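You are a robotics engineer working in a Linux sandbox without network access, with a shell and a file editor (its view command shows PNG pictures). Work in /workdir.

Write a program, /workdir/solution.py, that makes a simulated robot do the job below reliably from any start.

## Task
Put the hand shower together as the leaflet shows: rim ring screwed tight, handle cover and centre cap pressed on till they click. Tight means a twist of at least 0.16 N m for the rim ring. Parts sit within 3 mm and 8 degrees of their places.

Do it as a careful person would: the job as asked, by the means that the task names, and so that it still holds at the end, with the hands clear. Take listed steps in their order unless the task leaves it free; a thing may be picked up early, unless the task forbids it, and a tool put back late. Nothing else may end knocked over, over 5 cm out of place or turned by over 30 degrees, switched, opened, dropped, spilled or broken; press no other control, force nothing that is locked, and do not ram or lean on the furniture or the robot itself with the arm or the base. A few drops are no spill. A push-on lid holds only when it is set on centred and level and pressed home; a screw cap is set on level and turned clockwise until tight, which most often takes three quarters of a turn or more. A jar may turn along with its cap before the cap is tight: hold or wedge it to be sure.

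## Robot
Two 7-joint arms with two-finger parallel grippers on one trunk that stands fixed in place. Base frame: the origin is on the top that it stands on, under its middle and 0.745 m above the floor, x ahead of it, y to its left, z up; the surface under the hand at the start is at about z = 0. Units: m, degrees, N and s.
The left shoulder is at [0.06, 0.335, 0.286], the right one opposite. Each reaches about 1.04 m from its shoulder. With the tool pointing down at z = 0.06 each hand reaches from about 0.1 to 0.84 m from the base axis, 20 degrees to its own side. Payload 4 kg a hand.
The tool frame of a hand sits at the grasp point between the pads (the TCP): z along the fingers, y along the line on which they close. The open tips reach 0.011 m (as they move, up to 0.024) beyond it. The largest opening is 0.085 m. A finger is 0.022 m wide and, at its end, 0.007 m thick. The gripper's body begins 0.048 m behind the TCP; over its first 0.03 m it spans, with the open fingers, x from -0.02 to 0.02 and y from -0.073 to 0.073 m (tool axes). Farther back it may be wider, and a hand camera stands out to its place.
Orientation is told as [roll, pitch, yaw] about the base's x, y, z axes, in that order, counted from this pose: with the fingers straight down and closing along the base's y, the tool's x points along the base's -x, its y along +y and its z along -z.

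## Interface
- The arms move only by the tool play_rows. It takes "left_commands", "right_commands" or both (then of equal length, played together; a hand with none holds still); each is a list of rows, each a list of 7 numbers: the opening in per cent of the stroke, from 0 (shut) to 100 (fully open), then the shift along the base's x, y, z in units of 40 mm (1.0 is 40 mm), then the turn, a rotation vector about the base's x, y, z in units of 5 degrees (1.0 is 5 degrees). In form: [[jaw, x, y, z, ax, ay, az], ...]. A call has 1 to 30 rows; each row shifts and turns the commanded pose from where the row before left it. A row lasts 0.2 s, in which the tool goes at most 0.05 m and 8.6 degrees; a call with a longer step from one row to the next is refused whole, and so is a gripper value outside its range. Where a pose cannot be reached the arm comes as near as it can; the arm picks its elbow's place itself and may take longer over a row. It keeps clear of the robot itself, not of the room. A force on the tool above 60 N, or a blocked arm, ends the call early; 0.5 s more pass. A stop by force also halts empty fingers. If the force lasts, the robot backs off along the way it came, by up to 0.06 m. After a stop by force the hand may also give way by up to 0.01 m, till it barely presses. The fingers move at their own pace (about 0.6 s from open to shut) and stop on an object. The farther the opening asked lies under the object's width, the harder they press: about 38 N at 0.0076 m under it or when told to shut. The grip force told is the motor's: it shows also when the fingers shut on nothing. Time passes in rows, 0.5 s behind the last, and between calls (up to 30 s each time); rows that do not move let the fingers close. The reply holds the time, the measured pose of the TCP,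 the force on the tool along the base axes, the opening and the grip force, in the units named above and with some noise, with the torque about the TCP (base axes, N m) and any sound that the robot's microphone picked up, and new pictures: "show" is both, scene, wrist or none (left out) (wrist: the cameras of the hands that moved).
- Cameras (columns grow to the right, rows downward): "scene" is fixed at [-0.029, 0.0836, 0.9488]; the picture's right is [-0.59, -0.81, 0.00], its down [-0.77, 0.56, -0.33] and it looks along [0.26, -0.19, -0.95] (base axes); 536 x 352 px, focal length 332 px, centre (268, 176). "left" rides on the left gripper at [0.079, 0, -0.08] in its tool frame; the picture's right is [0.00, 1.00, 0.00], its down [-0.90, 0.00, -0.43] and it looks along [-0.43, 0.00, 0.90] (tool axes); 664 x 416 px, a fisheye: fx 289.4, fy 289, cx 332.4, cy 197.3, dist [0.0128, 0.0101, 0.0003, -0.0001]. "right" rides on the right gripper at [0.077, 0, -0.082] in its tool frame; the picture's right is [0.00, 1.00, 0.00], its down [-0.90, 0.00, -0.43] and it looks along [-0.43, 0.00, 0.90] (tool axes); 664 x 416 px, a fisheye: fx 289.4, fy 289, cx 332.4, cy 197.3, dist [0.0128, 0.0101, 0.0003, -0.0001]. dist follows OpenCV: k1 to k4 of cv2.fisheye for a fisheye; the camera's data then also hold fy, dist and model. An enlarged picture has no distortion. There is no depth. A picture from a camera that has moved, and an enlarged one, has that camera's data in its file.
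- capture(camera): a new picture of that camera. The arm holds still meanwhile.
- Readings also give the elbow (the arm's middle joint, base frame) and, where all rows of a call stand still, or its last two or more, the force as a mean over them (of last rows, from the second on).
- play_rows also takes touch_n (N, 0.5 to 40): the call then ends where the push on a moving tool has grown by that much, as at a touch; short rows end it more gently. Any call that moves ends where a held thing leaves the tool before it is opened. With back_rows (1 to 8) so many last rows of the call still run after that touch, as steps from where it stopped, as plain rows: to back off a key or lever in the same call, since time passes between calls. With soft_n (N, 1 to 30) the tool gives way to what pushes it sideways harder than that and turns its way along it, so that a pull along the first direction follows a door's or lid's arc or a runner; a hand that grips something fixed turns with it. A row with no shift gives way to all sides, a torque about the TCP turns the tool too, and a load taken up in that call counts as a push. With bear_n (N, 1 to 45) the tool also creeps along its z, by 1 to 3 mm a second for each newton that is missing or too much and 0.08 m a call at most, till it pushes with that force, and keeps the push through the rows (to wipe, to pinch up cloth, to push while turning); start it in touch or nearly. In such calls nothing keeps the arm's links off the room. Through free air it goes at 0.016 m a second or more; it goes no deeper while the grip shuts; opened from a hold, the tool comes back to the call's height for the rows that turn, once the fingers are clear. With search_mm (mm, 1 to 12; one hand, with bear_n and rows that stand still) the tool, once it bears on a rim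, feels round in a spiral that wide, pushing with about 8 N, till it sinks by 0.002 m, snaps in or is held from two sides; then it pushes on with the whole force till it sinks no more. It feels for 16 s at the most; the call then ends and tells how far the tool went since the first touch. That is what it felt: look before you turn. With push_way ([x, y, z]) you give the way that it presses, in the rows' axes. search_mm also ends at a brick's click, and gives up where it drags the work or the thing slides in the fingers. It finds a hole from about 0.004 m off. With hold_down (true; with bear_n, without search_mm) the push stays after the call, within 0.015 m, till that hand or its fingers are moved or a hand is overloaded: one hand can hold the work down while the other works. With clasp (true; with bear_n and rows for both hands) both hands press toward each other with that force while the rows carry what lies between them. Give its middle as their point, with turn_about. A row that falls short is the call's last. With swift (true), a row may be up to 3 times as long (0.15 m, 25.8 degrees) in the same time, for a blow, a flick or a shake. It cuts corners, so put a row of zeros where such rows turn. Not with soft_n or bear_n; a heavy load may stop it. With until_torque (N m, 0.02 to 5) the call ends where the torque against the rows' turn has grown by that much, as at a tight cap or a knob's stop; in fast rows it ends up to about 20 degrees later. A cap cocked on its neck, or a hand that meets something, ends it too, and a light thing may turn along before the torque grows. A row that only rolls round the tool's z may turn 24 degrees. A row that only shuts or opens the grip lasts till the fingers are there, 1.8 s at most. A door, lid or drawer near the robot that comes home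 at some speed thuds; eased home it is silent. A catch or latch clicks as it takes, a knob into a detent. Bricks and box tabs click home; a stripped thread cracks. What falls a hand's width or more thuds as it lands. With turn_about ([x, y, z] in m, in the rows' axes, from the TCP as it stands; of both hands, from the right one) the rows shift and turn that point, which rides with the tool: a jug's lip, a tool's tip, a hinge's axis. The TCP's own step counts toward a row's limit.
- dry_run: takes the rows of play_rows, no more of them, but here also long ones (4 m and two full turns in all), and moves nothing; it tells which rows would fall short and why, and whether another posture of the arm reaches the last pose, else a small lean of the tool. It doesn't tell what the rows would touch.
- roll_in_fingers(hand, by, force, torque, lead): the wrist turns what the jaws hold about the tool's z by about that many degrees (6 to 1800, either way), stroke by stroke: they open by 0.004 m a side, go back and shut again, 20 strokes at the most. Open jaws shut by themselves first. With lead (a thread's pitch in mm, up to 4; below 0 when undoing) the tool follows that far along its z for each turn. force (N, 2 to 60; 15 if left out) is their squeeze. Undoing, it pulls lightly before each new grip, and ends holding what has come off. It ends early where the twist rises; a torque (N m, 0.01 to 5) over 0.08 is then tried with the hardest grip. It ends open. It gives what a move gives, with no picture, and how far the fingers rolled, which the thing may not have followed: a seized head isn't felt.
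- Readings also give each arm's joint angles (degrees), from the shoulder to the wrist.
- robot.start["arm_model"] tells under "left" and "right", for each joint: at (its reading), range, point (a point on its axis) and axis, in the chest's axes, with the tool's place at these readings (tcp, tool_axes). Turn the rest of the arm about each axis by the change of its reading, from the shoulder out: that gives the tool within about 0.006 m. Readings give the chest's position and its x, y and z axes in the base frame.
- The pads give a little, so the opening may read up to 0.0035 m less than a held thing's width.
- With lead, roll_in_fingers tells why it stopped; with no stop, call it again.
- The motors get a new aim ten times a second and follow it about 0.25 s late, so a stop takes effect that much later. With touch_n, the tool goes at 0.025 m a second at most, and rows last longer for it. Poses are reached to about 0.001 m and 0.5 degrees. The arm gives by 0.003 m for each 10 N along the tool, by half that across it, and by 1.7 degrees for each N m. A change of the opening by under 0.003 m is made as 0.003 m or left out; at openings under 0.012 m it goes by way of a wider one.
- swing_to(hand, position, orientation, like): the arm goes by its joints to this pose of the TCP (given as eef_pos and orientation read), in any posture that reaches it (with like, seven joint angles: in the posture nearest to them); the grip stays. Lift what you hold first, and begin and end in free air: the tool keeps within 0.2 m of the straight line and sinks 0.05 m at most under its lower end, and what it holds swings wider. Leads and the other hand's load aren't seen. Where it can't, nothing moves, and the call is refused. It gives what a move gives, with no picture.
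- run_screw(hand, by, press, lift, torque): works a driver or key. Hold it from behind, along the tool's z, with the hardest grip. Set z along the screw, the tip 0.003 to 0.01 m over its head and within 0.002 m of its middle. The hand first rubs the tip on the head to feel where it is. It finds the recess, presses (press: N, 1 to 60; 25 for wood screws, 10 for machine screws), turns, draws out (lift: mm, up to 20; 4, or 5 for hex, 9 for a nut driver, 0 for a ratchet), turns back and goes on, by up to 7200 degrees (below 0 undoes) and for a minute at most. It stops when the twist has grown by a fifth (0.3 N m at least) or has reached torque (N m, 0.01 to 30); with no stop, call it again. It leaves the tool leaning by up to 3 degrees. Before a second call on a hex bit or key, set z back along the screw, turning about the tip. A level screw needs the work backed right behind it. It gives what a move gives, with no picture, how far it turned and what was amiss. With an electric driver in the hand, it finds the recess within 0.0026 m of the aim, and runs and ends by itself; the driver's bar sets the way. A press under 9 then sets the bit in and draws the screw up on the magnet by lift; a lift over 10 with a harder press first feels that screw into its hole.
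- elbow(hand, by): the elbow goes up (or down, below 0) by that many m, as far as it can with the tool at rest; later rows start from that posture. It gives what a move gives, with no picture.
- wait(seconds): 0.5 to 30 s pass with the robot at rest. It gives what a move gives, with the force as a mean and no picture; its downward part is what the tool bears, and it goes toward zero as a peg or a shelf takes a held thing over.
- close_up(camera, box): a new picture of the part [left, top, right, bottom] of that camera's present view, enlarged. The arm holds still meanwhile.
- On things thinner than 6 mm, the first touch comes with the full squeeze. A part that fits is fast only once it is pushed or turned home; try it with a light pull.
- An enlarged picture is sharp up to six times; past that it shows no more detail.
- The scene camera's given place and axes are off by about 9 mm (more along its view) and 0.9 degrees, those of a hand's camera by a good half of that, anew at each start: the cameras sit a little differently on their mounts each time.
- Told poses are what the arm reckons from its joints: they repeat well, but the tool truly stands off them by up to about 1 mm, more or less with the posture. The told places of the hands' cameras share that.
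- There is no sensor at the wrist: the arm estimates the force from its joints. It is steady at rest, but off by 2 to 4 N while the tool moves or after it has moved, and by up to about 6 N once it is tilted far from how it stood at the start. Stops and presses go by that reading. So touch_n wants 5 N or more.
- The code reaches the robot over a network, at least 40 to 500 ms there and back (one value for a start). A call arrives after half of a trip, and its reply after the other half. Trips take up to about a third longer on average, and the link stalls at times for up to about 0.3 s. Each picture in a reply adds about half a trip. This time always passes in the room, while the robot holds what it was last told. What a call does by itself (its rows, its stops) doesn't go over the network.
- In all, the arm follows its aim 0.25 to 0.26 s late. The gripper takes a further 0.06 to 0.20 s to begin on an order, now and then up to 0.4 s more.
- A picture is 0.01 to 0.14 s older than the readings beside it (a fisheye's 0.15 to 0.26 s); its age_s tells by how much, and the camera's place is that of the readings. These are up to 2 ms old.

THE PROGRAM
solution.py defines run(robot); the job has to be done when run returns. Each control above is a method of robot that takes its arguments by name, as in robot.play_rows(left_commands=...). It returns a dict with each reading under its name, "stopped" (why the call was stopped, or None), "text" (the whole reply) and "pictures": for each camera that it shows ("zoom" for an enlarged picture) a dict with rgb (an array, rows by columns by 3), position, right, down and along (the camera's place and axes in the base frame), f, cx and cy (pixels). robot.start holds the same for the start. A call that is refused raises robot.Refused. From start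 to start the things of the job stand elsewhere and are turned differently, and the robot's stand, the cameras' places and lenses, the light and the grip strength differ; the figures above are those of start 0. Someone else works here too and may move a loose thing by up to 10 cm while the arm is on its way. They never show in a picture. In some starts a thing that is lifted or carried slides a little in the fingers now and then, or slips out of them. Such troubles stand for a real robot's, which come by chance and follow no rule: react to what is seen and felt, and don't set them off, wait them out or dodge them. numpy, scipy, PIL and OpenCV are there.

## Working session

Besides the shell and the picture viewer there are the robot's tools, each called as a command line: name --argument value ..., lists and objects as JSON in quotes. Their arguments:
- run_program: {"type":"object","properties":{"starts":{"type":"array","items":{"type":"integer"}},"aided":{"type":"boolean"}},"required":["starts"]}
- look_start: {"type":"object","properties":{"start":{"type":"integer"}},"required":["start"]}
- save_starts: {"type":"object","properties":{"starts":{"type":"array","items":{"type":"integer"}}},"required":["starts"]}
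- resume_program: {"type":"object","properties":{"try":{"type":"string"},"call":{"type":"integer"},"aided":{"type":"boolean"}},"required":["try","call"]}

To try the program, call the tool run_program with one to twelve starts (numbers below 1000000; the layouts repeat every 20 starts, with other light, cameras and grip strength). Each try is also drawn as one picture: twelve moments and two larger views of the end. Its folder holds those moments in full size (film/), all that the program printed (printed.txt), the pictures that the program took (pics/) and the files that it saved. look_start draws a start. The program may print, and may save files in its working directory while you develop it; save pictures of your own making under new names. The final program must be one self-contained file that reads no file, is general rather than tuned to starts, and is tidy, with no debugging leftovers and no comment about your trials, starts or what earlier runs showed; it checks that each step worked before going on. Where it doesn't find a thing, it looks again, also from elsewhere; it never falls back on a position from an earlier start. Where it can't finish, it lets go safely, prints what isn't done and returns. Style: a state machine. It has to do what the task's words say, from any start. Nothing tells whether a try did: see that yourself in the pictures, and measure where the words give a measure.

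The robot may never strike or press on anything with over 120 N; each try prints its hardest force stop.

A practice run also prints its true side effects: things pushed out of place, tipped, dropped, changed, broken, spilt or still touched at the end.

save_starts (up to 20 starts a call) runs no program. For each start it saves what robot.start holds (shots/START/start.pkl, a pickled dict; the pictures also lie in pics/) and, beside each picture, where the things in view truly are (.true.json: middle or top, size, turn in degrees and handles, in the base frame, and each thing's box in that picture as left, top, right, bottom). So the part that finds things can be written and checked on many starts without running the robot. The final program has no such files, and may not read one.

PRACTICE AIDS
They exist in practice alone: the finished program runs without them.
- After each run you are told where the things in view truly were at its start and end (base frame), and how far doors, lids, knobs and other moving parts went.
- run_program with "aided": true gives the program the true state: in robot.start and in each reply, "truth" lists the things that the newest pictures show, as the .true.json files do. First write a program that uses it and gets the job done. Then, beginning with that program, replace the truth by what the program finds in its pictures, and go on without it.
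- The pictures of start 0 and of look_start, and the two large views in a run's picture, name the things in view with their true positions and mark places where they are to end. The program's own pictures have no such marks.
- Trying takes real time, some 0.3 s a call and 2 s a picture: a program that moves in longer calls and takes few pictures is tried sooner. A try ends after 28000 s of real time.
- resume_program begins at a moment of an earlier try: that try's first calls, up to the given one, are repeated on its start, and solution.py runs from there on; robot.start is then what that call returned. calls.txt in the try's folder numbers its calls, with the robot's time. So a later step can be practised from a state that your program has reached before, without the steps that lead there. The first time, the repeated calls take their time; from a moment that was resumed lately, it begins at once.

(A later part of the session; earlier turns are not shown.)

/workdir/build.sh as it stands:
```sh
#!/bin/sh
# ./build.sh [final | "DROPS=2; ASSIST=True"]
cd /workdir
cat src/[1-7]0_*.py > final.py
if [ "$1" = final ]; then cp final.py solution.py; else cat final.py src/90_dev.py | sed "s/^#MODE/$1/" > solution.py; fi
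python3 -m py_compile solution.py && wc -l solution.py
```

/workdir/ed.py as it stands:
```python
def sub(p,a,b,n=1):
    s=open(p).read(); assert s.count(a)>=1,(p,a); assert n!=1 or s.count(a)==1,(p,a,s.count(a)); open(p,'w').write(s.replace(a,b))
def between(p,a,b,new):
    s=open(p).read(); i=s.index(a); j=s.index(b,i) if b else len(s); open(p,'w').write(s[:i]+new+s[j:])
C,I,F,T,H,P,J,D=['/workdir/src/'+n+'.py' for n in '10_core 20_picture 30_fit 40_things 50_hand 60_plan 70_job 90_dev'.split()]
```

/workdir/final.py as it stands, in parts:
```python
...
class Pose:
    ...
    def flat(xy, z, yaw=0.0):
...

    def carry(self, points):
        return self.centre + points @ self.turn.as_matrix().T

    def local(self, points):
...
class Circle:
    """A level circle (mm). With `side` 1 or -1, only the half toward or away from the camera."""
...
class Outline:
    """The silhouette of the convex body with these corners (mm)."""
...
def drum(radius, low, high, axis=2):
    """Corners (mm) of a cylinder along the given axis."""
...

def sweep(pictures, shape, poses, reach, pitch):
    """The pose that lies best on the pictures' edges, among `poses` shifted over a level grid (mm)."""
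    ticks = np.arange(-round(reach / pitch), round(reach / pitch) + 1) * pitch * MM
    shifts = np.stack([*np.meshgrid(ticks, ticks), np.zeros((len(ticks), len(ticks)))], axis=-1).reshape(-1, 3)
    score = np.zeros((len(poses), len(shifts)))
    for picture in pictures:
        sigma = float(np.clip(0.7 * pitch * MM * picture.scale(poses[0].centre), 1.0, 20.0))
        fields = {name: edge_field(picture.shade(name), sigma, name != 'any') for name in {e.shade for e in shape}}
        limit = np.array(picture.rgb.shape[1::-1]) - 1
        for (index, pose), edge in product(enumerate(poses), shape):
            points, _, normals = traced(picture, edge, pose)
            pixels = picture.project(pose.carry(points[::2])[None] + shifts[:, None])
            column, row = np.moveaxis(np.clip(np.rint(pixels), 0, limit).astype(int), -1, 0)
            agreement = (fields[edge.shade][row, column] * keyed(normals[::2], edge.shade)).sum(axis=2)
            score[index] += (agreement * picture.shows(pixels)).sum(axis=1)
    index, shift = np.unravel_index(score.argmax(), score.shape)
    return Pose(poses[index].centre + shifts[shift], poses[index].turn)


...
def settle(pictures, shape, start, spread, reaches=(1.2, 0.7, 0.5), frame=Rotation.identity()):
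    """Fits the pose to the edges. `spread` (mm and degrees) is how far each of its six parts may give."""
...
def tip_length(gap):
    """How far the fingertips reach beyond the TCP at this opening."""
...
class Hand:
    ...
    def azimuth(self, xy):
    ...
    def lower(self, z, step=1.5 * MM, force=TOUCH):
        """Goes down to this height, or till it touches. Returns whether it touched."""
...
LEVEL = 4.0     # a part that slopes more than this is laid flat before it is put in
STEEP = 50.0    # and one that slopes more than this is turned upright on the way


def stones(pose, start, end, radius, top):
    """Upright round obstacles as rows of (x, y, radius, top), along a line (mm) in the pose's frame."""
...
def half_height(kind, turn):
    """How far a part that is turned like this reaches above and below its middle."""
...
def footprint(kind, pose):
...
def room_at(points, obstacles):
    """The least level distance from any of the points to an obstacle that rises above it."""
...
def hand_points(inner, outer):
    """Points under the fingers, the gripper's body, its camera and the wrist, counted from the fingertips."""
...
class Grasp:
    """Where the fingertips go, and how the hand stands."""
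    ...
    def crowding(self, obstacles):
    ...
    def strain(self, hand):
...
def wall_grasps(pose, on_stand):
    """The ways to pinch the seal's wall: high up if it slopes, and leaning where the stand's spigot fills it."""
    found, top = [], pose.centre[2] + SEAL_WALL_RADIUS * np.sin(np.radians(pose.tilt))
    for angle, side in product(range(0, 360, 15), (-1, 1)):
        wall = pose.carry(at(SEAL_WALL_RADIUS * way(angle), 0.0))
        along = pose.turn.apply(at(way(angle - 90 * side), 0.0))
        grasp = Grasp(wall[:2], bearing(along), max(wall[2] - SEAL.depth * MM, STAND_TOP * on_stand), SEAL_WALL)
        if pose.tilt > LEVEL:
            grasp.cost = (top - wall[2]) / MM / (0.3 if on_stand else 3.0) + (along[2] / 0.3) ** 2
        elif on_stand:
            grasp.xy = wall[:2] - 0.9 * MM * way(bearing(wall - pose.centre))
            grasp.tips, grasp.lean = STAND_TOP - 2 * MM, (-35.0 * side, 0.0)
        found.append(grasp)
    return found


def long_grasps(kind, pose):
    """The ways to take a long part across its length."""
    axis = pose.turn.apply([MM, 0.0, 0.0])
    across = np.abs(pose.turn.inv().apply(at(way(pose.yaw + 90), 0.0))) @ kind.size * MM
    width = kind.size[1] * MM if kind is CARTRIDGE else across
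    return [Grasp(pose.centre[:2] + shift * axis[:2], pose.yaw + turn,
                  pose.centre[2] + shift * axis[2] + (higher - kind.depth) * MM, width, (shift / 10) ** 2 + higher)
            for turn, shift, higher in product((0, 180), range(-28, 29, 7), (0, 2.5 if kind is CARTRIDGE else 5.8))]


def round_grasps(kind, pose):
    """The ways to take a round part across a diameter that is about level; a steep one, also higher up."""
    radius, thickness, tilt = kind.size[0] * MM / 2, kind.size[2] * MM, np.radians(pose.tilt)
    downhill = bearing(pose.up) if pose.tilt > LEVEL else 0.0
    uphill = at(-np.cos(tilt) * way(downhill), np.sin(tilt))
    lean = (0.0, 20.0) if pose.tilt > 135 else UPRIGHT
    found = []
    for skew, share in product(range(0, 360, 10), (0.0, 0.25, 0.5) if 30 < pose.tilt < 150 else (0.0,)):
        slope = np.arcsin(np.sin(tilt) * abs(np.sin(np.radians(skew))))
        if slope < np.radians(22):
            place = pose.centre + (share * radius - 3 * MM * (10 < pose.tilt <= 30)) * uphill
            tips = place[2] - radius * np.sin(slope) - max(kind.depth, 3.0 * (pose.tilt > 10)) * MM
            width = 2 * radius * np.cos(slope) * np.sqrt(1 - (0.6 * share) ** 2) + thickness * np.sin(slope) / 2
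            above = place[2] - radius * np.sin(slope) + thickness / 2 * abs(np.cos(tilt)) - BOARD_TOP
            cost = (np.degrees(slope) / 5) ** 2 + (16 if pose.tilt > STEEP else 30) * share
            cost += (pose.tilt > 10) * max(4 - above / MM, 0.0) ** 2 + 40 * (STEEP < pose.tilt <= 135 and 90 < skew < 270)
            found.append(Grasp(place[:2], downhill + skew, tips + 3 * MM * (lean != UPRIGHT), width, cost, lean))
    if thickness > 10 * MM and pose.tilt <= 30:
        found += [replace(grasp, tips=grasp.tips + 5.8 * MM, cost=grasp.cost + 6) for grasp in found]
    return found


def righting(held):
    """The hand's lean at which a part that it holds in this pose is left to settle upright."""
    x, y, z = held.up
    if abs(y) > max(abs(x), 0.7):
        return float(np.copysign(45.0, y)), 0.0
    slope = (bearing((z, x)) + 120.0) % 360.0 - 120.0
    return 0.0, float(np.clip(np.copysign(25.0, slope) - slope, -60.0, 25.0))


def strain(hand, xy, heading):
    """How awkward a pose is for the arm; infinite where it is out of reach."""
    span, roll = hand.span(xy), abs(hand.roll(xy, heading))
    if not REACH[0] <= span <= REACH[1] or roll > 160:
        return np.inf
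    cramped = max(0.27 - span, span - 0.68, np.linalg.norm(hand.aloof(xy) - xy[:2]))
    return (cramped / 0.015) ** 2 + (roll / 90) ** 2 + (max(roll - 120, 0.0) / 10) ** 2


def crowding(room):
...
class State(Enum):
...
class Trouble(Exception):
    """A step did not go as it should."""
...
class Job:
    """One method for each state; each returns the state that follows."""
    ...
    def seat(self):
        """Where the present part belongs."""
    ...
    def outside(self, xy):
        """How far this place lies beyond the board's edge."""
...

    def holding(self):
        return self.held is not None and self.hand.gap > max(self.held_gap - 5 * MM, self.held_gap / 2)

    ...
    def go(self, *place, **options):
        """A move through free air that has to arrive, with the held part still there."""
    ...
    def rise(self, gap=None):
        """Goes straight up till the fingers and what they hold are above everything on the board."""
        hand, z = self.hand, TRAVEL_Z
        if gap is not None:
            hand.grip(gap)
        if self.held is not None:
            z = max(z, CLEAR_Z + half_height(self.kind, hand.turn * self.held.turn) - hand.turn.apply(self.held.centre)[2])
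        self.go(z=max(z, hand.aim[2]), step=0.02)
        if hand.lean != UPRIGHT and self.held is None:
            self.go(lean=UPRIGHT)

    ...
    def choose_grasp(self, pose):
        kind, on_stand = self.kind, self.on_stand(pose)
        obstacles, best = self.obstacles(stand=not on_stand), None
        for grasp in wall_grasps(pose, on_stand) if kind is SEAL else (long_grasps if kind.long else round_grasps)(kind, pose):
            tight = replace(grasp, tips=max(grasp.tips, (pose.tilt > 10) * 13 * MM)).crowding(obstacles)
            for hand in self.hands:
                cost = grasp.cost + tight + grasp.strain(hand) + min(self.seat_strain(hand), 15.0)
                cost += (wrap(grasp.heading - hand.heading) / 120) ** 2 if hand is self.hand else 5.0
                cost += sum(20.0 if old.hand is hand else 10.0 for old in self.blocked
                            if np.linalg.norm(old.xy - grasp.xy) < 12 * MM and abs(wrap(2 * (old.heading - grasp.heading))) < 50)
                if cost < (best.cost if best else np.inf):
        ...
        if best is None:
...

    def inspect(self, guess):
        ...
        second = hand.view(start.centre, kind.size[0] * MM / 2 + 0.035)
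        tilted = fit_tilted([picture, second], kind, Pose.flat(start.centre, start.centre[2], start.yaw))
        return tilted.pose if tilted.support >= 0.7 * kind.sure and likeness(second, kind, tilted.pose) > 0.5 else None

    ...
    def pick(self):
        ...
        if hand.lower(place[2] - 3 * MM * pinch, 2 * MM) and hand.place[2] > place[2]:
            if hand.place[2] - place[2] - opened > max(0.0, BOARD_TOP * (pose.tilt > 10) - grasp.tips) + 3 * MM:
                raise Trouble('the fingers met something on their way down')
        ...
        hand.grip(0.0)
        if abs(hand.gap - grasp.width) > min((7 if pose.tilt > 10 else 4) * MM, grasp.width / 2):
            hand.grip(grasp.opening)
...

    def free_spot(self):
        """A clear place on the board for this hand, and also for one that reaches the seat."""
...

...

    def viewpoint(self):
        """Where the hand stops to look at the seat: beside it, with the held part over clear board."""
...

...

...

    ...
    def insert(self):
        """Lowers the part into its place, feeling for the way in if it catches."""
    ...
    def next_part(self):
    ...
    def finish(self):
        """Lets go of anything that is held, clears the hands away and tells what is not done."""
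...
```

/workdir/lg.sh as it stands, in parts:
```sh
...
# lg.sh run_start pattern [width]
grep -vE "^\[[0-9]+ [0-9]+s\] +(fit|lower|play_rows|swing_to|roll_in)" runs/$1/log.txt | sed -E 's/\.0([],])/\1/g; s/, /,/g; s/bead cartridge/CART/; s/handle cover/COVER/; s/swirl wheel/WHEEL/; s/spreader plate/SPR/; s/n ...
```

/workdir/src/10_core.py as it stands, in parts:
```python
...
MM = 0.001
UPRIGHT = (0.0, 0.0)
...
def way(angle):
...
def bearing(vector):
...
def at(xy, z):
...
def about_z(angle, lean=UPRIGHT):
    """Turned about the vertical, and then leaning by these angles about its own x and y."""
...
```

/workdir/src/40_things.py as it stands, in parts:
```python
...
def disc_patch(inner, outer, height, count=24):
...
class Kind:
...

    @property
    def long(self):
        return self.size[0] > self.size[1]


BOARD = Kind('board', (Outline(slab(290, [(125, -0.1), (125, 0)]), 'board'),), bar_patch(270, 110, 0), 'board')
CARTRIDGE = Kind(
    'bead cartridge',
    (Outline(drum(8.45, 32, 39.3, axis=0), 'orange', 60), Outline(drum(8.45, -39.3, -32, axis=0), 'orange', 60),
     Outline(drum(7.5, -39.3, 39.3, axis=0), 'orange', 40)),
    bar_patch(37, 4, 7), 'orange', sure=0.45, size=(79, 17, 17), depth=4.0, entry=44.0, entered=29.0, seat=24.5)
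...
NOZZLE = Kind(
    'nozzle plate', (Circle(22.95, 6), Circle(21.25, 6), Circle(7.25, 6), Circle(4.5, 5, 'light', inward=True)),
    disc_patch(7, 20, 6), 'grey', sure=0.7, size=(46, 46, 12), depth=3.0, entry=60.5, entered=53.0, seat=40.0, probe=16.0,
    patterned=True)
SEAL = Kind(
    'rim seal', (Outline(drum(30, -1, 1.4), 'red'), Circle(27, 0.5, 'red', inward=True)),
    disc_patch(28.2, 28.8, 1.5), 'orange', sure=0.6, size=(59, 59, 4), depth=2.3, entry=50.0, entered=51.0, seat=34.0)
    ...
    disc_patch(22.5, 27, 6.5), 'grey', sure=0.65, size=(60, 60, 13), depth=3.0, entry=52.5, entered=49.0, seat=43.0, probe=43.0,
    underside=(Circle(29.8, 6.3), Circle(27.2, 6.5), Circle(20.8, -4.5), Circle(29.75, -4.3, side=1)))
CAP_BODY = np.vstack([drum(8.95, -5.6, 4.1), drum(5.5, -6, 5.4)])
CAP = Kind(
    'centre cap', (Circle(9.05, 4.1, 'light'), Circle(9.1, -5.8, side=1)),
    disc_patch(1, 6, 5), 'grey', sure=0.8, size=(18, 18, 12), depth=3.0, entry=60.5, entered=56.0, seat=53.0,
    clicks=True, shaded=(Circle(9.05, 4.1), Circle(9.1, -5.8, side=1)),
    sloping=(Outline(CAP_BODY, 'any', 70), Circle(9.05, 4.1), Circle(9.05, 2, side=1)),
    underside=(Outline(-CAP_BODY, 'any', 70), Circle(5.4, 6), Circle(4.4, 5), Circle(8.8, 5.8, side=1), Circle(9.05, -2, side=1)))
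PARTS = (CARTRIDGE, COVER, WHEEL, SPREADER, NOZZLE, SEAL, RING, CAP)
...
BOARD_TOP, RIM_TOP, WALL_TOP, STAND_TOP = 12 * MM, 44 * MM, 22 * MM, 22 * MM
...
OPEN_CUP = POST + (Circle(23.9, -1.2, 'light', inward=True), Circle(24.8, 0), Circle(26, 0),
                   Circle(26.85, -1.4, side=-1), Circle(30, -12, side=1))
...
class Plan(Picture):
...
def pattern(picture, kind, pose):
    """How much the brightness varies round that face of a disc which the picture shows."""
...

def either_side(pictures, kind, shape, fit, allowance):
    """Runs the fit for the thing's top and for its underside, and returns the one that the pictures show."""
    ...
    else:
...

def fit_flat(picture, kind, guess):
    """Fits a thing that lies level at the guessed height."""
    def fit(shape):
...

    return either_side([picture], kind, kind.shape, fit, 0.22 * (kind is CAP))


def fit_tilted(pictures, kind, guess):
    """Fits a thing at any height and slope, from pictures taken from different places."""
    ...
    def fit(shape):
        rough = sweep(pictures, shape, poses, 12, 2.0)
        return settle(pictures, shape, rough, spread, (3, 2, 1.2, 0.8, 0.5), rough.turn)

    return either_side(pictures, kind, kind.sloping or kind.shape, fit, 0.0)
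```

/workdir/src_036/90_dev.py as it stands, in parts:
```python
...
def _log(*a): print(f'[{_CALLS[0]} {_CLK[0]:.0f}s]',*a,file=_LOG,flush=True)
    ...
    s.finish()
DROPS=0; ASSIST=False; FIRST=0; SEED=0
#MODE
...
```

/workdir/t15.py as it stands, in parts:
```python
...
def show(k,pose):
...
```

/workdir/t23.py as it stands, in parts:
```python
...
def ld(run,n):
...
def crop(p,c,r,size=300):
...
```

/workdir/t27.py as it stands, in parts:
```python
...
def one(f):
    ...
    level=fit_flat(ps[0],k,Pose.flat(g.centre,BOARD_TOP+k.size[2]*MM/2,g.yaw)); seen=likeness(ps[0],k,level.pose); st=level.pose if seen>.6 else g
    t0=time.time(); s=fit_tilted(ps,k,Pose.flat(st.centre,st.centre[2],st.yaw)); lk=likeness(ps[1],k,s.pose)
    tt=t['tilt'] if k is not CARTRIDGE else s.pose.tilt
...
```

```bash
cd /workdir; cat > /tmp/e.py <<'E'
import sys; sys.path.insert(0,'/workdir')
from ed import *
sub(F,'''    def carry(self, points):''','''    @property
    def slant(self):
        """The tilt of a thing that counts as level either way up."""
        return min(self.tilt, 180.0 - self.tilt)

    def carry(self, points):''')
between(P,"def long_grasps(","def strain(hand",'''def long_grasps(kind, pose):
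    """The ways to take a long part across its length: near its middle, or near its front end to turn it over."""
    axis = pose.turn.apply([MM, 0.0, 0.0])
    across = np.abs(pose.turn.inv().apply(at(way(pose.yaw + 90), 0.0))) @ kind.size * MM
    width = kind.size[1] * MM if kind is CARTRIDGE else across
    best = 28 * (pose.tilt > 135)
    return [Grasp(pose.centre[:2] + side * shift * axis[:2], pose.yaw + 90 - 90 * side,
                  pose.centre[2] + side * shift * axis[2] + (higher - kind.depth) * MM, width, ((shift - best) / 10) ** 2 + higher)
            for side, shift, higher in product((1, -1), range(-28, 29, 7), (0, 2.5 if kind is CARTRIDGE else 5.8))]


def round_grasps(kind, pose):
    """The ways to take a round part across a diameter that is about level; a steep one, also higher up."""
    radius, thickness, tilt, slant = kind.size[0] * MM / 2, kind.size[2] * MM, np.radians(pose.tilt), pose.slant
    downhill = bearing(pose.up) if slant > LEVEL else 0.0
    uphill = at(-np.cos(tilt) * way(downhill), np.sin(tilt))
    found = []
    for skew, share in product(range(0, 360, 10), (0.0, 0.25, 0.5) if slant > 30 else (0.0,)):
        slope = np.arcsin(np.sin(tilt) * abs(np.sin(np.radians(skew))))
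        if slope < np.radians(22):
            place = pose.centre + (share * radius - 3 * MM * (10 < slant <= 30)) * uphill
            low = place[2] - radius * np.sin(slope)
            width = 2 * radius * np.cos(slope) * np.sqrt(1 - (0.6 * share) ** 2) + thickness * np.sin(slope) / 2
            above = low + thickness / 2 * abs(np.cos(tilt)) - BOARD_TOP
            cost = (np.degrees(slope) / 5) ** 2 + (16 if slant > STEEP else 30) * share + (slant > 10) * max(4 - above / MM, 0.0) ** 2
            found.append(Grasp(place[:2], downhill + skew, low - max(kind.depth, 3.0 * (slant > 10)) * MM, width, cost))
    if thickness > 10 * MM and slant <= 30:
        found += [replace(grasp, tips=grasp.tips + 5.8 * MM, cost=grasp.cost + 6) for grasp in found]
    return found


def overhang(up):
    """How far a part's top has tipped toward the hand's camera, from -120 to 240."""
    return (bearing((up[2], up[0])) + 120.0) % 360.0 - 120.0


def turning(kind, pose, grasp):
    """The grasp as it suits a steep part: with room for the hand to tip back, and leaning forward if it has far to go."""
    up = about_z(grasp.heading).inv().apply(pose.up)
    if abs(up[1]) > 0.7:
        return grasp
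    if overhang(up) < 110:
        return replace(grasp, cost=grasp.cost + 40 * (overhang(up) < 0))
    back = 5 * MM * (kind.size[2] < 10)
    return replace(grasp, xy=grasp.xy - back * way(grasp.heading), tips=grasp.tips + 2.6 * MM, lean=(0.0, FORWARD),
                   cost=grasp.cost + 40 * (overhang(up) > 186))


def grasps(kind, pose, on_stand):
    if kind is SEAL:
        return wall_grasps(pose, on_stand)
    found = (long_grasps if kind.long else round_grasps)(kind, pose)
    return [turning(kind, pose, grasp) for grasp in found] if pose.tilt > STEEP and kind is not CARTRIDGE else found


def dip(lean, gap):
    """How far the fingertips have to stay above the board for the rest of the hand to be clear of it."""
    points = hand_points(0, round(gap / 2 / MM))
    return (0.08 * points[:, 2] - about_z(0.0, lean).apply(points)[:, 2]).max() + MM


def righting(kind, held, gap):
    """The hand's lean at which a part that it holds like this settles upright, or as near to that as the board allows."""
    if abs(held.up[1]) > max(abs(held.up[0]), 0.7):
        return float(np.copysign(45.0, held.up[1])), 0.0
    slope = overhang(held.up)
    for pitch in np.arange(np.clip(np.copysign(25.0, slope) - slope, -85.0, FORWARD), FORWARD + 1):
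        turn = about_z(0.0, (0.0, pitch))
        below = half_height(kind, turn * held.turn) - turn.apply(held.centre + [0.0, 0.0, tip_length(gap)])[2]
        if pitch > -45 or dip((0.0, pitch), gap) - below < 12 * MM:
            return 0.0, float(pitch)


''')
sub(P,"STEEP = 50.0    # and one that slopes more than this is turned upright on the way\n","STEEP = 50.0    # and one that slopes more than this is turned upright on the way\nFORWARD = 25.0  # how far the hand can lean toward its camera\n")
sub(J,"for grasp in wall_grasps(pose, on_stand) if kind is SEAL else (long_grasps if kind.long else round_grasps)(kind, pose):","for grasp in grasps(kind, pose, on_stand):")
sub(J,"(pose.tilt > 10) * 13 * MM","(pose.slant > 10) * 13 * MM")
sub(J,"BOARD_TOP * (pose.tilt > 10)","BOARD_TOP * (pose.slant > 10)")
sub(J,"(7 if pose.tilt > 10 else 4)","(7 if pose.slant > 10 else 4)")
sub(J,"        if pose.tilt > LEVEL:\n            self.taken","        if LEVEL < pose.slant < 75:\n            self.taken")
between(J,"    def free_spot(self):","    def viewpoint(self):",'''    def free_spots(self, obstacles):
        """Places on the board as (cost, xy), best first: clear ones that suit this hand and one that reaches the seat."""
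        hand, board, placer, options = self.hand, self.board, self.placer(), []
        radius = max(self.kind.size[0] * MM / 2, 0.042 * (self.kind is SEAL), 0.025)
        for u, v in product(range(-255, 256, 15), range(-105, 106, 15)):
            xy = board.xy(u, v)
            room = min(room_at(at(xy, BOARD_TOP + MM)[None], obstacles), 0.3 - abs(u) * MM, 0.135 - abs(v) * MM) - radius
            cost = crowding(room - 18 * MM) + 10 * np.linalg.norm(xy - hand.place[:2])
            options.append((cost + sum(4 * strain(other, xy, other.azimuth(xy)) for other in (hand, placer)), xy))
        return sorted(options, key=lambda option: option[0])

    def resting_place(self, lean):
        """Where the held part is to lie, and how the hand stands to lay it there with this lean."""
        hand, held, obstacles, placer = self.hand, self.held, self.obstacles(), self.placer()
        leaning = about_z(0.0, lean)
        up = (leaning * held.turn).apply([0.0, 0.0, 1.0])
        topple = 0.35 * self.kind.size[0] * MM * (1 - up[2]) * at(way(bearing(up)), 0.0)
        offset = topple - leaning.apply(held.centre + [0.0, 0.0, tip_length(hand.gap)])
        tips, best = BOARD_TOP + dip(lean, hand.gap), (np.inf, None, None)
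        for cost, spot in self.free_spots(obstacles):
            for heading in range(0, 360, 15) if cost + 1 < best[0] else ():
                grasp = Grasp(spot + about_z(heading).apply(offset)[:2], heading, tips, hand.gap, lean=lean)
                awkward = max(grasp.strain(hand), strain(hand, grasp.place, heading))
                total = cost + 3 * (min(awkward, 100.0) + min(strain(placer, spot, heading), 1.0))
                if total < best[0]:
                    best = min(best, (total + grasp.crowding(obstacles), spot, grasp), key=lambda option: option[0])
        if best[1] is None:
            raise Trouble('there is no room for it')
        return best[1:]

    def set_aside(self):
        """Lays the held part on a clear place of the board to be taken anew, upright or nearer to that than it was."""
        hand, kind, held = self.hand, self.kind, self.held
        tilt = Pose(hand.place, hand.turn * held.turn).tilt
        lean = righting(kind, held, hand.gap) if tilt > STEEP else hand.lean
        spot, grasp = self.resting_place(lean)
        taken, self.taken = self.taken, self.taken + stones(Pose.flat(spot, 0.0), (0, 0), (0, 0), 20, 30)
        self.go(grasp.place[:2], heading=grasp.heading, lean=UPRIGHT if tilt > STEEP else lean)
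        self.go(lean=lean)
        level = max(BOARD_TOP + half_height(kind, hand.turn * held.turn) - hand.turn.apply(held.centre)[2], grasp.place[2] - MM)
        self.go(z=level + 22 * MM, step=0.015)
        hand.lower(grasp.place[2] - 4 * MM, 2 * MM)
        if hand.place[2] > level + (7 if tilt < 20 else 18) * MM:
            raise Trouble('the place for it is taken')
        self.held, self.taken = None, taken
        self.asides += 1
        self.lying[kind] = Pose.flat(spot, BOARD_TOP + kind.size[2] * MM / 2, grasp.heading)
        self.rise(hand.gap + 11 * MM)
        return State.APPROACH

''')
sub(J,'''        if hand.lean != UPRIGHT and self.held is None:''','''        if hand.lean != UPRIGHT and (self.held is None or hand.lean[1] < 0):''')
sub(D,"DROPS=0; ASSIST","FLIP=False; DROPS=0; ASSIST")
open(D,'a').write('''
if FLIP:
    _INV=[True]; _i2=Job.inspect; _p2=Job.pick
    def _insp2(s,g):
        r=_i2(s,g)
        return Pose(r.centre,r.turn*about_z(0.,(180.,0.))) if r is not None and _INV[0] else r
    def _pick2(s):
        if s.lying[s.kind].tilt>LEVEL: return _p2(s)
        t=_T.get(s.kind.name); print(s.kind.name,'inverted' if _INV[0] else 'restored','true tilt',t and t['tilt'],'asides',s.asides,'troubles',s.troubles); _log('PHASE')
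        _INV[0]=not _INV[0]; s.asides=0
        if not _INV[0]: return State.SURVEY
        _DONE[s.kind]=s.lying[s.kind]; return s.next_part()
    _DONE={}; _o2=Job.obstacles
    def _obs2(s,stand=True): return np.vstack([_o2(s,stand)]+[footprint(k,p) for k,p in _DONE.items()])
    def _run2(s):
        s.todo=[k for k in PARTS if k.name.split()[-1] in FLIP or k.name.split()[0] in FLIP]; s.todo+=[k for k in PARTS if k not in s.todo]; n=len(PARTS)-len(FLIP.split()); state=State.FIND_BOARD
        while len(s.todo)>n:
            s.visits+=1
            try: state=getattr(s,state.name.lower())()
            except (Trouble,s.robot.Refused) as e: _log('TROUBLE',s.kind.name,e); s.troubles+=1; state=State.RECOVER
            if s.troubles>5 or s.visits>45:
                print('GAVE UP',s.kind.name,_INV[0]); _INV[0]=True
                for step in (s.get_clear,s.put_down):
                    with suppress(Trouble,s.robot.Refused): step()
                state=s.next_part()
        s.finish()
    Job.inspect,Job.pick,Job.obstacles,Job.run=_insp2,_pick2,_obs2,_run2; Job.cup_shape=OPEN_CUP
''')
E
python3 /tmp/e.py; ./build.sh 'FLIP="cover wheel spreader nozzle ring cap"'; cat /tmp/bash_jobs.1000/4ddf89b50868/stdout; cat t15.py
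```

```text
1798 solution.py
import time,sys
exec(open('/workdir/final.py').read())
import pickle
# offline smoke test of the planner with a fake robot
st=pickle.load(open(sorted(__import__('glob').glob('shots/*/start.pkl'))[0],'rb'))
class R:
    start=st
    class Refused(Exception): pass
j=Job(R()); j.body=Pose.flat((.329,-.130),RIM_TOP,-45.); j.hand=j.hands[1]
def show(k,pose):
    j.todo=list(PARTS[PARTS.index(k):]); t=time.time(); g=j.choose_grasp(pose)
    print(k.name,round(pose.tilt),g.hand.side,np.round(g.xy*1000),round(g.heading),'tips',round(g.tips*1000,1),'w',round(g.width*1000,1),g.lean,'cost',round(g.cost,1),'t',round(time.time()-t,1))
def tilted(c,tilt,down): return turned(Pose.flat(np.array(c[:2])*MM,c[2]*MM),[tilt],at(way(down+90),0.))[0]
show(SEAL,Pose.flat((.177,-.014),.022)); show(SEAL,tilted((307,-123,35),47,162)); show(SEAL,tilted((182,-19,21),14,-45)); show(SEAL,Pose.flat((.27,-.044),.014))
show(WHEEL,tilted((253,153,14),15,120)); show(WHEEL,tilted((290,-120,33),55,165)); show(NOZZLE,Pose.flat((.323,.013),.018)); show(RING,Pose.flat((.374,-.303),.0185))
show(CAP,tilted((394,-108,21),90,30)); show(CAP,tilted((394,-108,18),180,30)); show(CAP,tilted((342,-124,55),90,30))
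show(COVER,Pose.flat((.552,-.299),.019,-141)); show(CARTRIDGE,Pose.flat((.524,-.223),.0205,-129)); show(COVER,Pose(at((.552,-.299),.025),about_z(20,(90,0))))
```

```bash
cat /tmp/bash_jobs.1000/4ddf89b50868/stdout /tmp/bash_jobs.1000/4ddf89b50868/stderr | sed 's/\.0\([],]\)/\1/g' | cut -c1-150
```

```text
handle cover 9 / 13
    46_024 handle co true tilt 163 z 19 got 12 err [-1, 0, 2] sup 0.47 like 0.97 guess off 0 level 0.48 0 rej
    50_018 handle co true tilt 180 z 19 got 10 err [-1, -5, 1] sup 0.47 like 0.89 guess off 1 level 0.78 180 rej
    52_006 handle co true tilt 0 z 19 got 3 err [0, 0, -1] sup 0.75 like 0.47 guess off 1 level 0.65 0 rej
    52_010 handle co true tilt 180 z 19 got 180 err [1, 1, 0] sup 0.89 like 0.49 guess off 4 level 0.99 180 rej
swirl wheel 35 / 38
    47_032 swirl whe true tilt 0 z 16 got 59 err [-1, 9, 30] sup 0.21 like 0.92 guess off 30 level 0.10 0 rej
    49_023 swirl whe true tilt 0 z 4 got 79 err [-13, -10, 29] sup 0.20 like 0.87 guess off 27 level 0.09 0 rej
    56_036 swirl whe true tilt 52 z 32 got 52 err [2, 1, -3] sup 0.66 like 1.00 guess off 1 level 0.14 0 ACC
spreader plate 8 / 8
nozzle plate 11 / 11
rim ring 80 / 87
    40_084 rim ring true tilt 39 z 40 got 9 err [17, -13, -9] sup 0.52 like 0.82 guess off 0 level 0.44 180 ACC
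    42_071 rim ring true tilt 46 z 38 got 12 err [-10, -21, -11] sup 0.53 like 0.90 guess off 2 level 0.47 180 ACC
    42_077 rim ring true tilt 33 z 34 got 32 err [-5, 1, -11] sup 0.39 like 0.88 guess off 0 level 0.27 0 rej
    52_075 rim ring true tilt 45 z 38 got 38 err [0, -28, -6] sup 0.52 like 0.84 guess off 0 level 0.45 0 ACC
    52_087 rim ring true tilt 47 z 38 got 6 err [12, -21, -6] sup 0.51 like 0.89 guess off 0 level 0.46 180 ACC
    52_094 rim ring true tilt 47 z 38 got 28 err [14, -19, 9] sup 0.42 like 0.65 guess off 1 level 0.38 180 rej
    53_155 rim ring true tilt 25 z 31 got 30 err [0, 2, -3] sup 0.37 like 0.78 guess off 5 level 0.40 0 rej
centre cap 3 / 18
    42_166 centre ca true tilt 0 z 18 got 1 err [0, 1, 9] sup 0.98 like 1.00 guess off 6 level 0.58 0 ACC
    42_170 centre ca true tilt 180 z 18 got 179 err [0, -1, 10] sup 0.95 like 0.99 guess off 3 level 0.70 180 ACC
    42_173 centre ca true tilt 85 z 21 got 24 err [0, 0, 9] sup 0.52 like 0.99 guess off 5 level 0.36 180 rej
    42_176 centre ca true tilt 0 z 18 got 1 err [1, 0, 9] sup 0.97 like 1.00 guess off 1 level 0.39 180 ACC
    43_169 centre ca true tilt 0 z 55 got 73 err [-10, 18, -9] sup 0.47 like 1.00 guess off 6 level 0.59 180 rej
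    49_085 centre ca true tilt 85 z 21 got 36 err [-1, -0, -2] sup 0.47 like 0.96 guess off 3 level 0.38 180 rej
    50_073 centre ca true tilt 85 z 21 got 19 err [-2, -1, -1] sup 0.54 like 1.00 guess off 4 level 0.32 180 rej
    52_156 centre ca true tilt 86 z 21 got 19 err [0, 1, -1] sup 0.56 like 0.89 guess off 2 level 0.47 180 ACC
    53_169 centre ca true tilt 180 z 22 got 26 err [-2, 0, 4] sup 0.55 like 0.95 guess off 0 level 0.87 180 rej
    53_172 centre ca true tilt 180 z 22 got 25 err [-1, 1, 5] sup 0.54 like 0.94 guess off 1 level 0.85 180 rej
    53_175 centre ca true tilt 180 z 22 got 147 err [-3, -2, -1] sup 0.56 like 1.00 guess off 0 level 0.82 180 ACC
    53_180 centre ca true tilt 180 z 22 got 56 err [-0, 1, 7] sup 0.61 like 1.00 guess off 1 level 0.81 180 ACC
    53_185 centre ca true tilt 85 z 21 got 22 err [-1, -1, -1] sup 0.60 like 1.00 guess off 3 level 0.31 180 ACC
    56_135 centre ca true tilt 85 z 21 got 29 err [3, -0, 3] sup 0.45 like 0.97 guess off 3 level 0.32 180 rej
    56_144 centre ca true tilt 85 z 21 got 18 err [1, 1, -1] sup 0.50 like 0.98 guess off 3 level 0.37 180 rej

real	15m57.873s
user	31m29.534s
sys	0m4.246s
```

```bash
cd /workdir; cat > /tmp/e.py <<'E'
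import sys; sys.path.insert(0,'/workdir')
from ed import *
sub(F,'''def sweep(pictures, shape, poses, reach, pitch):
    """The pose that lies best on the pictures' edges, among `poses` shifted over a level grid (mm)."""''','''def ranked(pictures, shape, poses, reach, pitch):
    """Each pose at that place of a level grid (mm) where it lies best on the pictures' edges; the best pose first."""''')
sub(F,'''    index, shift = np.unravel_index(score.argmax(), score.shape)
    return Pose(poses[index].centre + shifts[shift], poses[index].turn)
''','''    return [Pose(poses[index].centre + shifts[score[index].argmax()], poses[index].turn) for index in np.argsort(-score.max(axis=1))]


def sweep(pictures, shape, poses, reach, pitch):
    return ranked(pictures, shape, poses, reach, pitch)[0]
''')
sub(T,'''        rough = sweep(pictures, shape, poses, 12, 2.0)
        return settle(pictures, shape, rough, spread, (3, 2, 1.2, 0.8, 0.5), rough.turn)
''','''        starts = []
        for rough in ranked(pictures, shape, poses, 12, 1.0 if kind is CAP else 1.7)[:150]:
            if len(starts) < 10 and all(np.linalg.norm(rough.centre - old.centre) > 8 * MM
                                        or (rough.turn * old.turn.inv()).magnitude() > 0.35 for old in starts):
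                starts.append(rough)
        return max((settle(pictures, shape, rough, spread, (2.5, 1.5, 1.0, 0.7, 0.5), rough.turn) for rough in starts),
                   key=lambda sighting: sighting.support)
''')
E
python3 /tmp/e.py; sed -i 's/if not t or len(d\[.pics.\])<2 or not re.search(sys.argv\[2\],k.name): return/if not t or len(d["pics"])<2 or not re.search(sys.argv[2],k.name+" "+f.split("\/")[1][-2:]+"_"+f.split("\/")[2][1:4]): return/' t27.py; export OMP_NUM_THREADS=1 OPENBLAS_NUM_THREADS=1; time python3 t27.py 033 "cap|40_084|42_071|42_077|52_075|52_087|52_094|53_155|46_024|50_018|56_036" | sed 's/\.0\([],]\)/\1/g' | cut -c1-150
```

```text
handle cover 1 / 2
    46_024 handle co true tilt 163 z 19 got 16 err [-1, 0, 4] sup 0.53 like 0.96 guess off 0 level 0.48 0 ACC
swirl wheel 0 / 1
    56_036 swirl whe true tilt 52 z 32 got 52 err [2, 2, -3] sup 0.68 like 1.00 guess off 1 level 0.14 0 ACC
rim ring 2 / 7
    40_084 rim ring true tilt 39 z 40 got 177 err [18, -12, -10] sup 0.56 like 0.74 guess off 0 level 0.44 180 ACC
    42_071 rim ring true tilt 46 z 38 got 26 err [-10, -23, -8] sup 0.51 like 0.76 guess off 2 level 0.47 180 ACC
    52_075 rim ring true tilt 45 z 38 got 163 err [-1, -28, -1] sup 0.51 like 0.76 guess off 0 level 0.45 0 ACC
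    52_087 rim ring true tilt 47 z 38 got 11 err [10, -21, -9] sup 0.54 like 0.90 guess off 0 level 0.46 180 ACC
    52_094 rim ring true tilt 47 z 38 got 167 err [14, -17, 6] sup 0.48 like 0.69 guess off 1 level 0.38 180 ACC
centre cap 11 / 18
    42_166 centre ca true tilt 0 z 18 got 1 err [0, 1, 9] sup 0.98 like 1.00 guess off 6 level 0.58 0 ACC
    42_170 centre ca true tilt 180 z 18 got 179 err [0, -1, 10] sup 0.95 like 0.99 guess off 3 level 0.70 180 ACC
    42_173 centre ca true tilt 85 z 21 got 82 err [1, -1, 10] sup 0.83 like 0.88 guess off 5 level 0.36 180 ACC
    42_176 centre ca true tilt 0 z 18 got 1 err [1, 0, 9] sup 0.98 like 1.00 guess off 1 level 0.39 180 ACC
    43_169 centre ca true tilt 0 z 55 got 19 err [-5, 15, -38] sup 0.59 like 1.00 guess off 6 level 0.59 180 ACC
    53_180 centre ca true tilt 180 z 22 got 5 err [-0, -1, 2] sup 0.84 like 1.00 guess off 1 level 0.81 180 ACC
    56_135 centre ca true tilt 85 z 21 got 80 err [3, 0, 2] sup 0.65 like 0.63 guess off 3 level 0.32 180 ACC
real	5m5.218s
user	9m46.378s
sys	0m1.331s
```

```bash
cd /workdir; cat > t28.py <<'E'
from t23 import *
import sys
ims=[]
for a in sys.argv[1:]:
    ps,d=ld(int(a[:2]),int(a[3:])); t=d['truth'][d['kind']]; k=next(k for k in PARTS if k.name==d['kind'])
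    for p in ps[-2:]: ims.append(crop(p,np.array(t['centre']),k.size[0]*MM*.62+.008,250))
while len(ims)%6: ims.append(0*ims[0])
cv2.imwrite('v/c.png',np.vstack([np.hstack(ims[i:i+6]) for i in range(0,len(ims),6)]))
E
python3 t28.py 40_084 42_071 52_075 52_087 52_094 46_024 43_169 53_180 56_135
```

```text
(no output)
```

View /workdir/v/c.png

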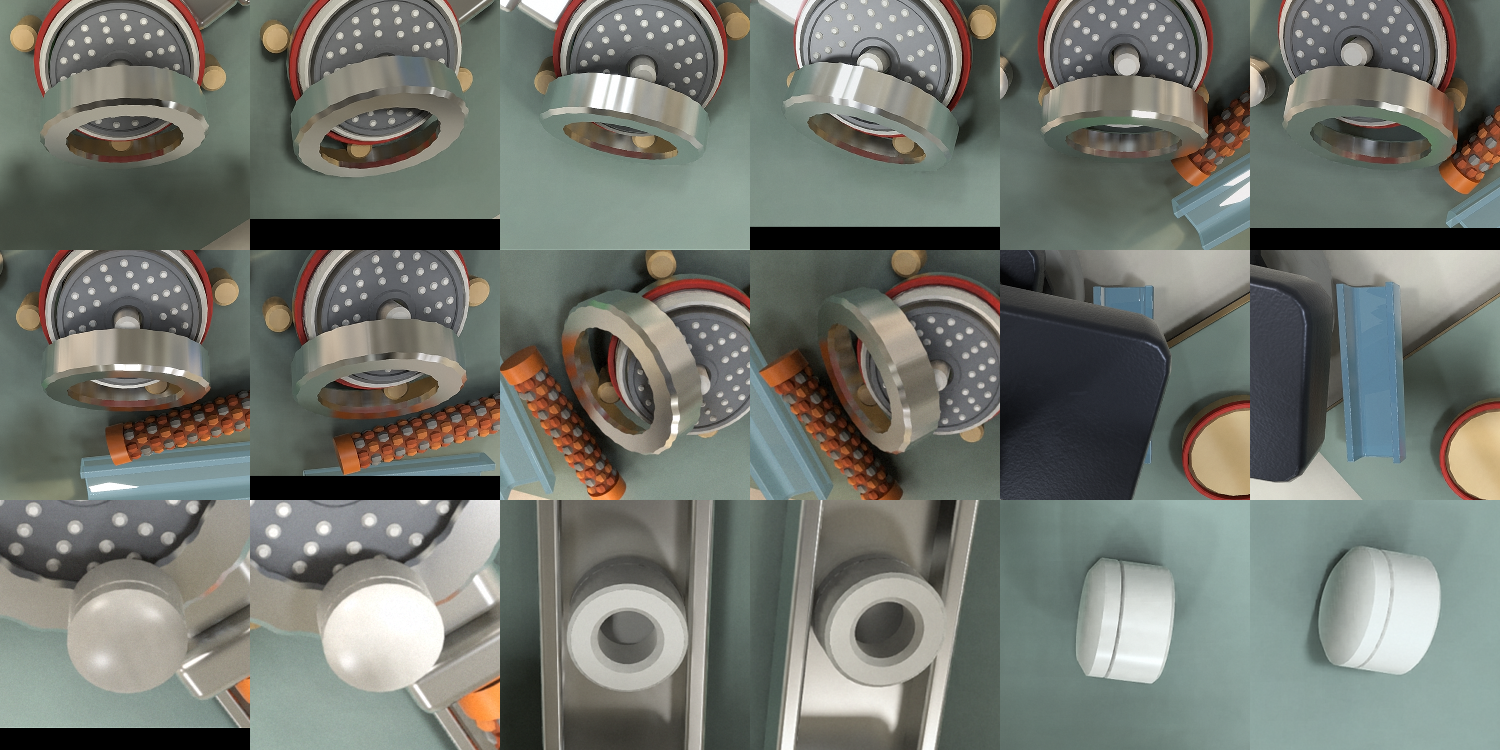

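```bash
cd /workdir; cat > /tmp/e.py <<'E'
import sys; sys.path.insert(0,'/workdir')
from ed import *
between(T,"def either_side(","def fit_flat(",'''def facing(picture, pose):
    """The cosine of the angle between a thing's up direction and the way to the camera."""
    eye = pose.local(picture.place)
    return eye[2] / np.linalg.norm(eye)


def either_side(pictures, kind, shape, fit):
    """Runs the fit for the thing's top and for its underside, and returns the one that the pictures show."""
    sighting = fit(shape)
    if kind.underside:
        other = fit(kind.underside)
        overturned = other.support + 0.24 * (kind is CAP) * facing(pictures[0], other.pose) > sighting.support
        sighting = other if overturned else sighting
    else:
        picture = max(pictures, key=lambda option: abs(facing(option, sighting.pose)))
        overturned = kind.patterned and (pattern(picture, kind, sighting.pose) > 0.06) != (facing(picture, sighting.pose) > 0)
    return replace(sighting, pose=Pose(sighting.pose.centre, sighting.pose.turn * about_z(0.0, (180.0 * overturned, 0.0))))


''')
sub(T,", fit, 0.22 * (kind is CAP))",", fit)")
sub(T,", fit, 0.0)",", fit)")
sub(T,"def fit_tilted(pictures, kind, guess):","def fit_tilted(pictures, kind, guess, possible):")
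between(T,"        starts = []\n","    return either_side(pictures, kind, kind.sloping",'''        starts = []
        for rough in ranked(pictures, shape, poses, 15, 1.25 if kind is CAP else 1.9)[:300]:
            if len(starts) < 10 and (possible(rough) or not starts) and all(
                    np.linalg.norm(rough.centre - old.centre) > 8 * MM or (rough.turn * old.turn.inv()).magnitude() > 0.35
                    for old in starts):
                starts.append(rough)
        sightings = [settle(pictures, shape, rough, spread, (2.5, 1.5, 1.0, 0.7, 0.5), rough.turn) for rough in starts]
        return max((replace(one, support=one.support * possible(one.pose)) for one in sightings), key=lambda one: one.support)

''')
sub(T,"    underside=(Circle(29.8, 6.3)","    sloping=(Outline(drum(29.8, -6.5, 4.5), 'any', 90), Circle(20.8, 6.3), Circle(28.3, 6.5), Circle(29.75, 4.3, side=1)),\n    underside=(Circle(29.8, 6.3)")
sub(J,"start.centre[2], start.yaw))\n","start.centre[2], start.yaw), self.possible)\n")
sub(J,'''    def holding(self):''','''    def possible(self, pose):
        """Whether the present part can lie like this: not in the table or the board, nor in the filled cup."""
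        kind = self.kind
        floor = BOARD_TOP * (self.outside(pose.centre) < -kind.size[0] * MM / 2)
        if pose.centre[2] - half_height(kind, pose.turn) < floor - 5 * MM:
            return False
        wall = self.body.local(pose.carry(disc_patch(kind.size[0] / 2 - 2, kind.size[0] / 2 - 1, 0)))
        return NOZZLE in self.todo or not np.any((np.hypot(wall[:, 0], wall[:, 1]) < 22 * MM) & (wall[:, 2] < -3 * MM))

    def holding(self):''')
E
python3 /tmp/e.py; ./build.sh; cat > /tmp/e.py <<'E'
import sys; sys.path.insert(0,'/workdir')
from ed import *
sub('/workdir/op.py',"[1-6]0_","[1-7]0_")
sub('/workdir/t27.py',"t0=time.time(); s=fit_tilted(ps,k,Pose.flat(st.centre,st.centre[2],st.yaw));","j=Job.__new__(Job); j.body=Pose(d['body'][0],Rotation.from_quat(d['body'][1])); j.todo=[q for q in PARTS if q.name in d['todo']]; s=fit_tilted(ps,k,Pose.flat(st.centre,st.centre[2],st.yaw),j.possible);")
E
python3 /tmp/e.py;  export OMP_NUM_THREADS=1 OPENBLAS_NUM_THREADS=1; time python3 t27.py 033 "cap (43|49|5)|40_084|42_071|42_077|52_075|52_087|52_094|53_155|ring 47" | sed 's/\.0\([],]\)/\1/g' | cut -c1-150
```

```text
1822 solution.py
rim ring 27 / 32
    40_084 rim ring true tilt 39 z 40 got 177 err [18, -12, -10] sup 0.56 like 0.75 guess off 0 level 0.44 180 ACC
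    42_071 rim ring true tilt 46 z 38 got 6 err [-9, -24, -6] sup 0.55 like 0.85 guess off 2 level 0.47 180 ACC
    52_075 rim ring true tilt 45 z 38 got 5 err [0, -28, -6] sup 0.52 like 0.82 guess off 0 level 0.45 0 ACC
    52_087 rim ring true tilt 47 z 38 got 21 err [12, -20, -9] sup 0.51 like 0.82 guess off 0 level 0.46 180 ACC
    52_094 rim ring true tilt 47 z 38 got 44 err [1, 2, 2] sup 0.54 like 0.34 guess off 1 level 0.38 180 rej
centre cap 9 / 13
    43_169 centre ca true tilt 0 z 55 got 136 err [-8, 20, -8] sup 0.51 like 1.00 guess off 6 level 0.59 180 rej
    50_073 centre ca true tilt 85 z 21 got 98 err [-2, -1, -0] sup 0.72 like 1.00 guess off 4 level 0.32 180 ACC
    56_135 centre ca true tilt 85 z 21 got 94 err [3, -1, 5] sup 0.53 like 1.00 guess off 3 level 0.32 180 rej
    56_144 centre ca true tilt 85 z 21 got 101 err [1, 2, 0] sup 0.58 like 1.00 guess off 3 level 0.37 180 ACC
real	9m34.614s
user	18m35.457s
sys	0m1.742s
```

```bash
cd /workdir; cat > /tmp/e.py <<'E'
import sys; sys.path.insert(0,'/workdir')
from ed import *
sub(T,"0.24 * (kind is CAP) * facing(pictures[0], other.pose)","0.22 * (kind is CAP and facing(pictures[0], other.pose) > 0.7)")
sub(J,'''        wall = self.body.local(pose.carry(disc_patch(kind.size[0] / 2 - 2, kind.size[0] / 2 - 1, 0)))
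        return NOZZLE in self.todo or not np.any((np.hypot(wall[:, 0], wall[:, 1]) < 22 * MM) & (wall[:, 2] < -3 * MM))
''','''        u, v, z = self.body.local(pose.carry(kind.patch)).T
        return NOZZLE in self.todo or not np.any((np.hypot(u, v) < 24 * MM) & (z < -3 * MM))
''')
E
python3 /tmp/e.py; ./build.sh; export OMP_NUM_THREADS=1 OPENBLAS_NUM_THREADS=1; time python3 t27.py 033 "50_073|56_135|56_144|53_185|49_085|40_084|42_071|52_075|52_087|53_180" | sed 's/\.0\([],]\)/\1/g' | cut -c1-150; python3 mont.py c 2 700 /tmp/f_50_073.png /tmp/f_56_135.png /tmp/f_56_144.png /tmp/f_49_085.png /tmp/f_40_084.png /tmp/f_42_071.png
```

```text
1822 solution.py
rim ring 0 / 4
    40_084 rim ring true tilt 39 z 40 got 41 err [21, -13, 6] sup 0.48 like 0.62 guess off 0 level 0.44 180 ACC
    42_071 rim ring true tilt 46 z 38 got 16 err [-9, -23, 7] sup 0.47 like 0.64 guess off 2 level 0.47 180 ACC
    52_075 rim ring true tilt 45 z 38 got 21 err [-2, -28, 9] sup 0.49 like 0.68 guess off 0 level 0.45 0 ACC
    52_087 rim ring true tilt 47 z 38 got 24 err [14, -20, 9] sup 0.47 like 0.75 guess off 0 level 0.46 180 ACC
centre cap 3 / 6
    50_073 centre ca true tilt 85 z 21 got 98 err [-2, -1, -0] sup 0.72 like 1.00 guess off 4 level 0.32 180 ACC
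    56_135 centre ca true tilt 85 z 21 got 46 err [4, -0, 7] sup 0.54 like 1.00 guess off 3 level 0.32 180 rej
    56_144 centre ca true tilt 85 z 21 got 101 err [1, 2, 0] sup 0.58 like 1.00 guess off 3 level 0.37 180 ACC
real	2m9.816s
user	4m9.371s
sys	0m0.594s
```

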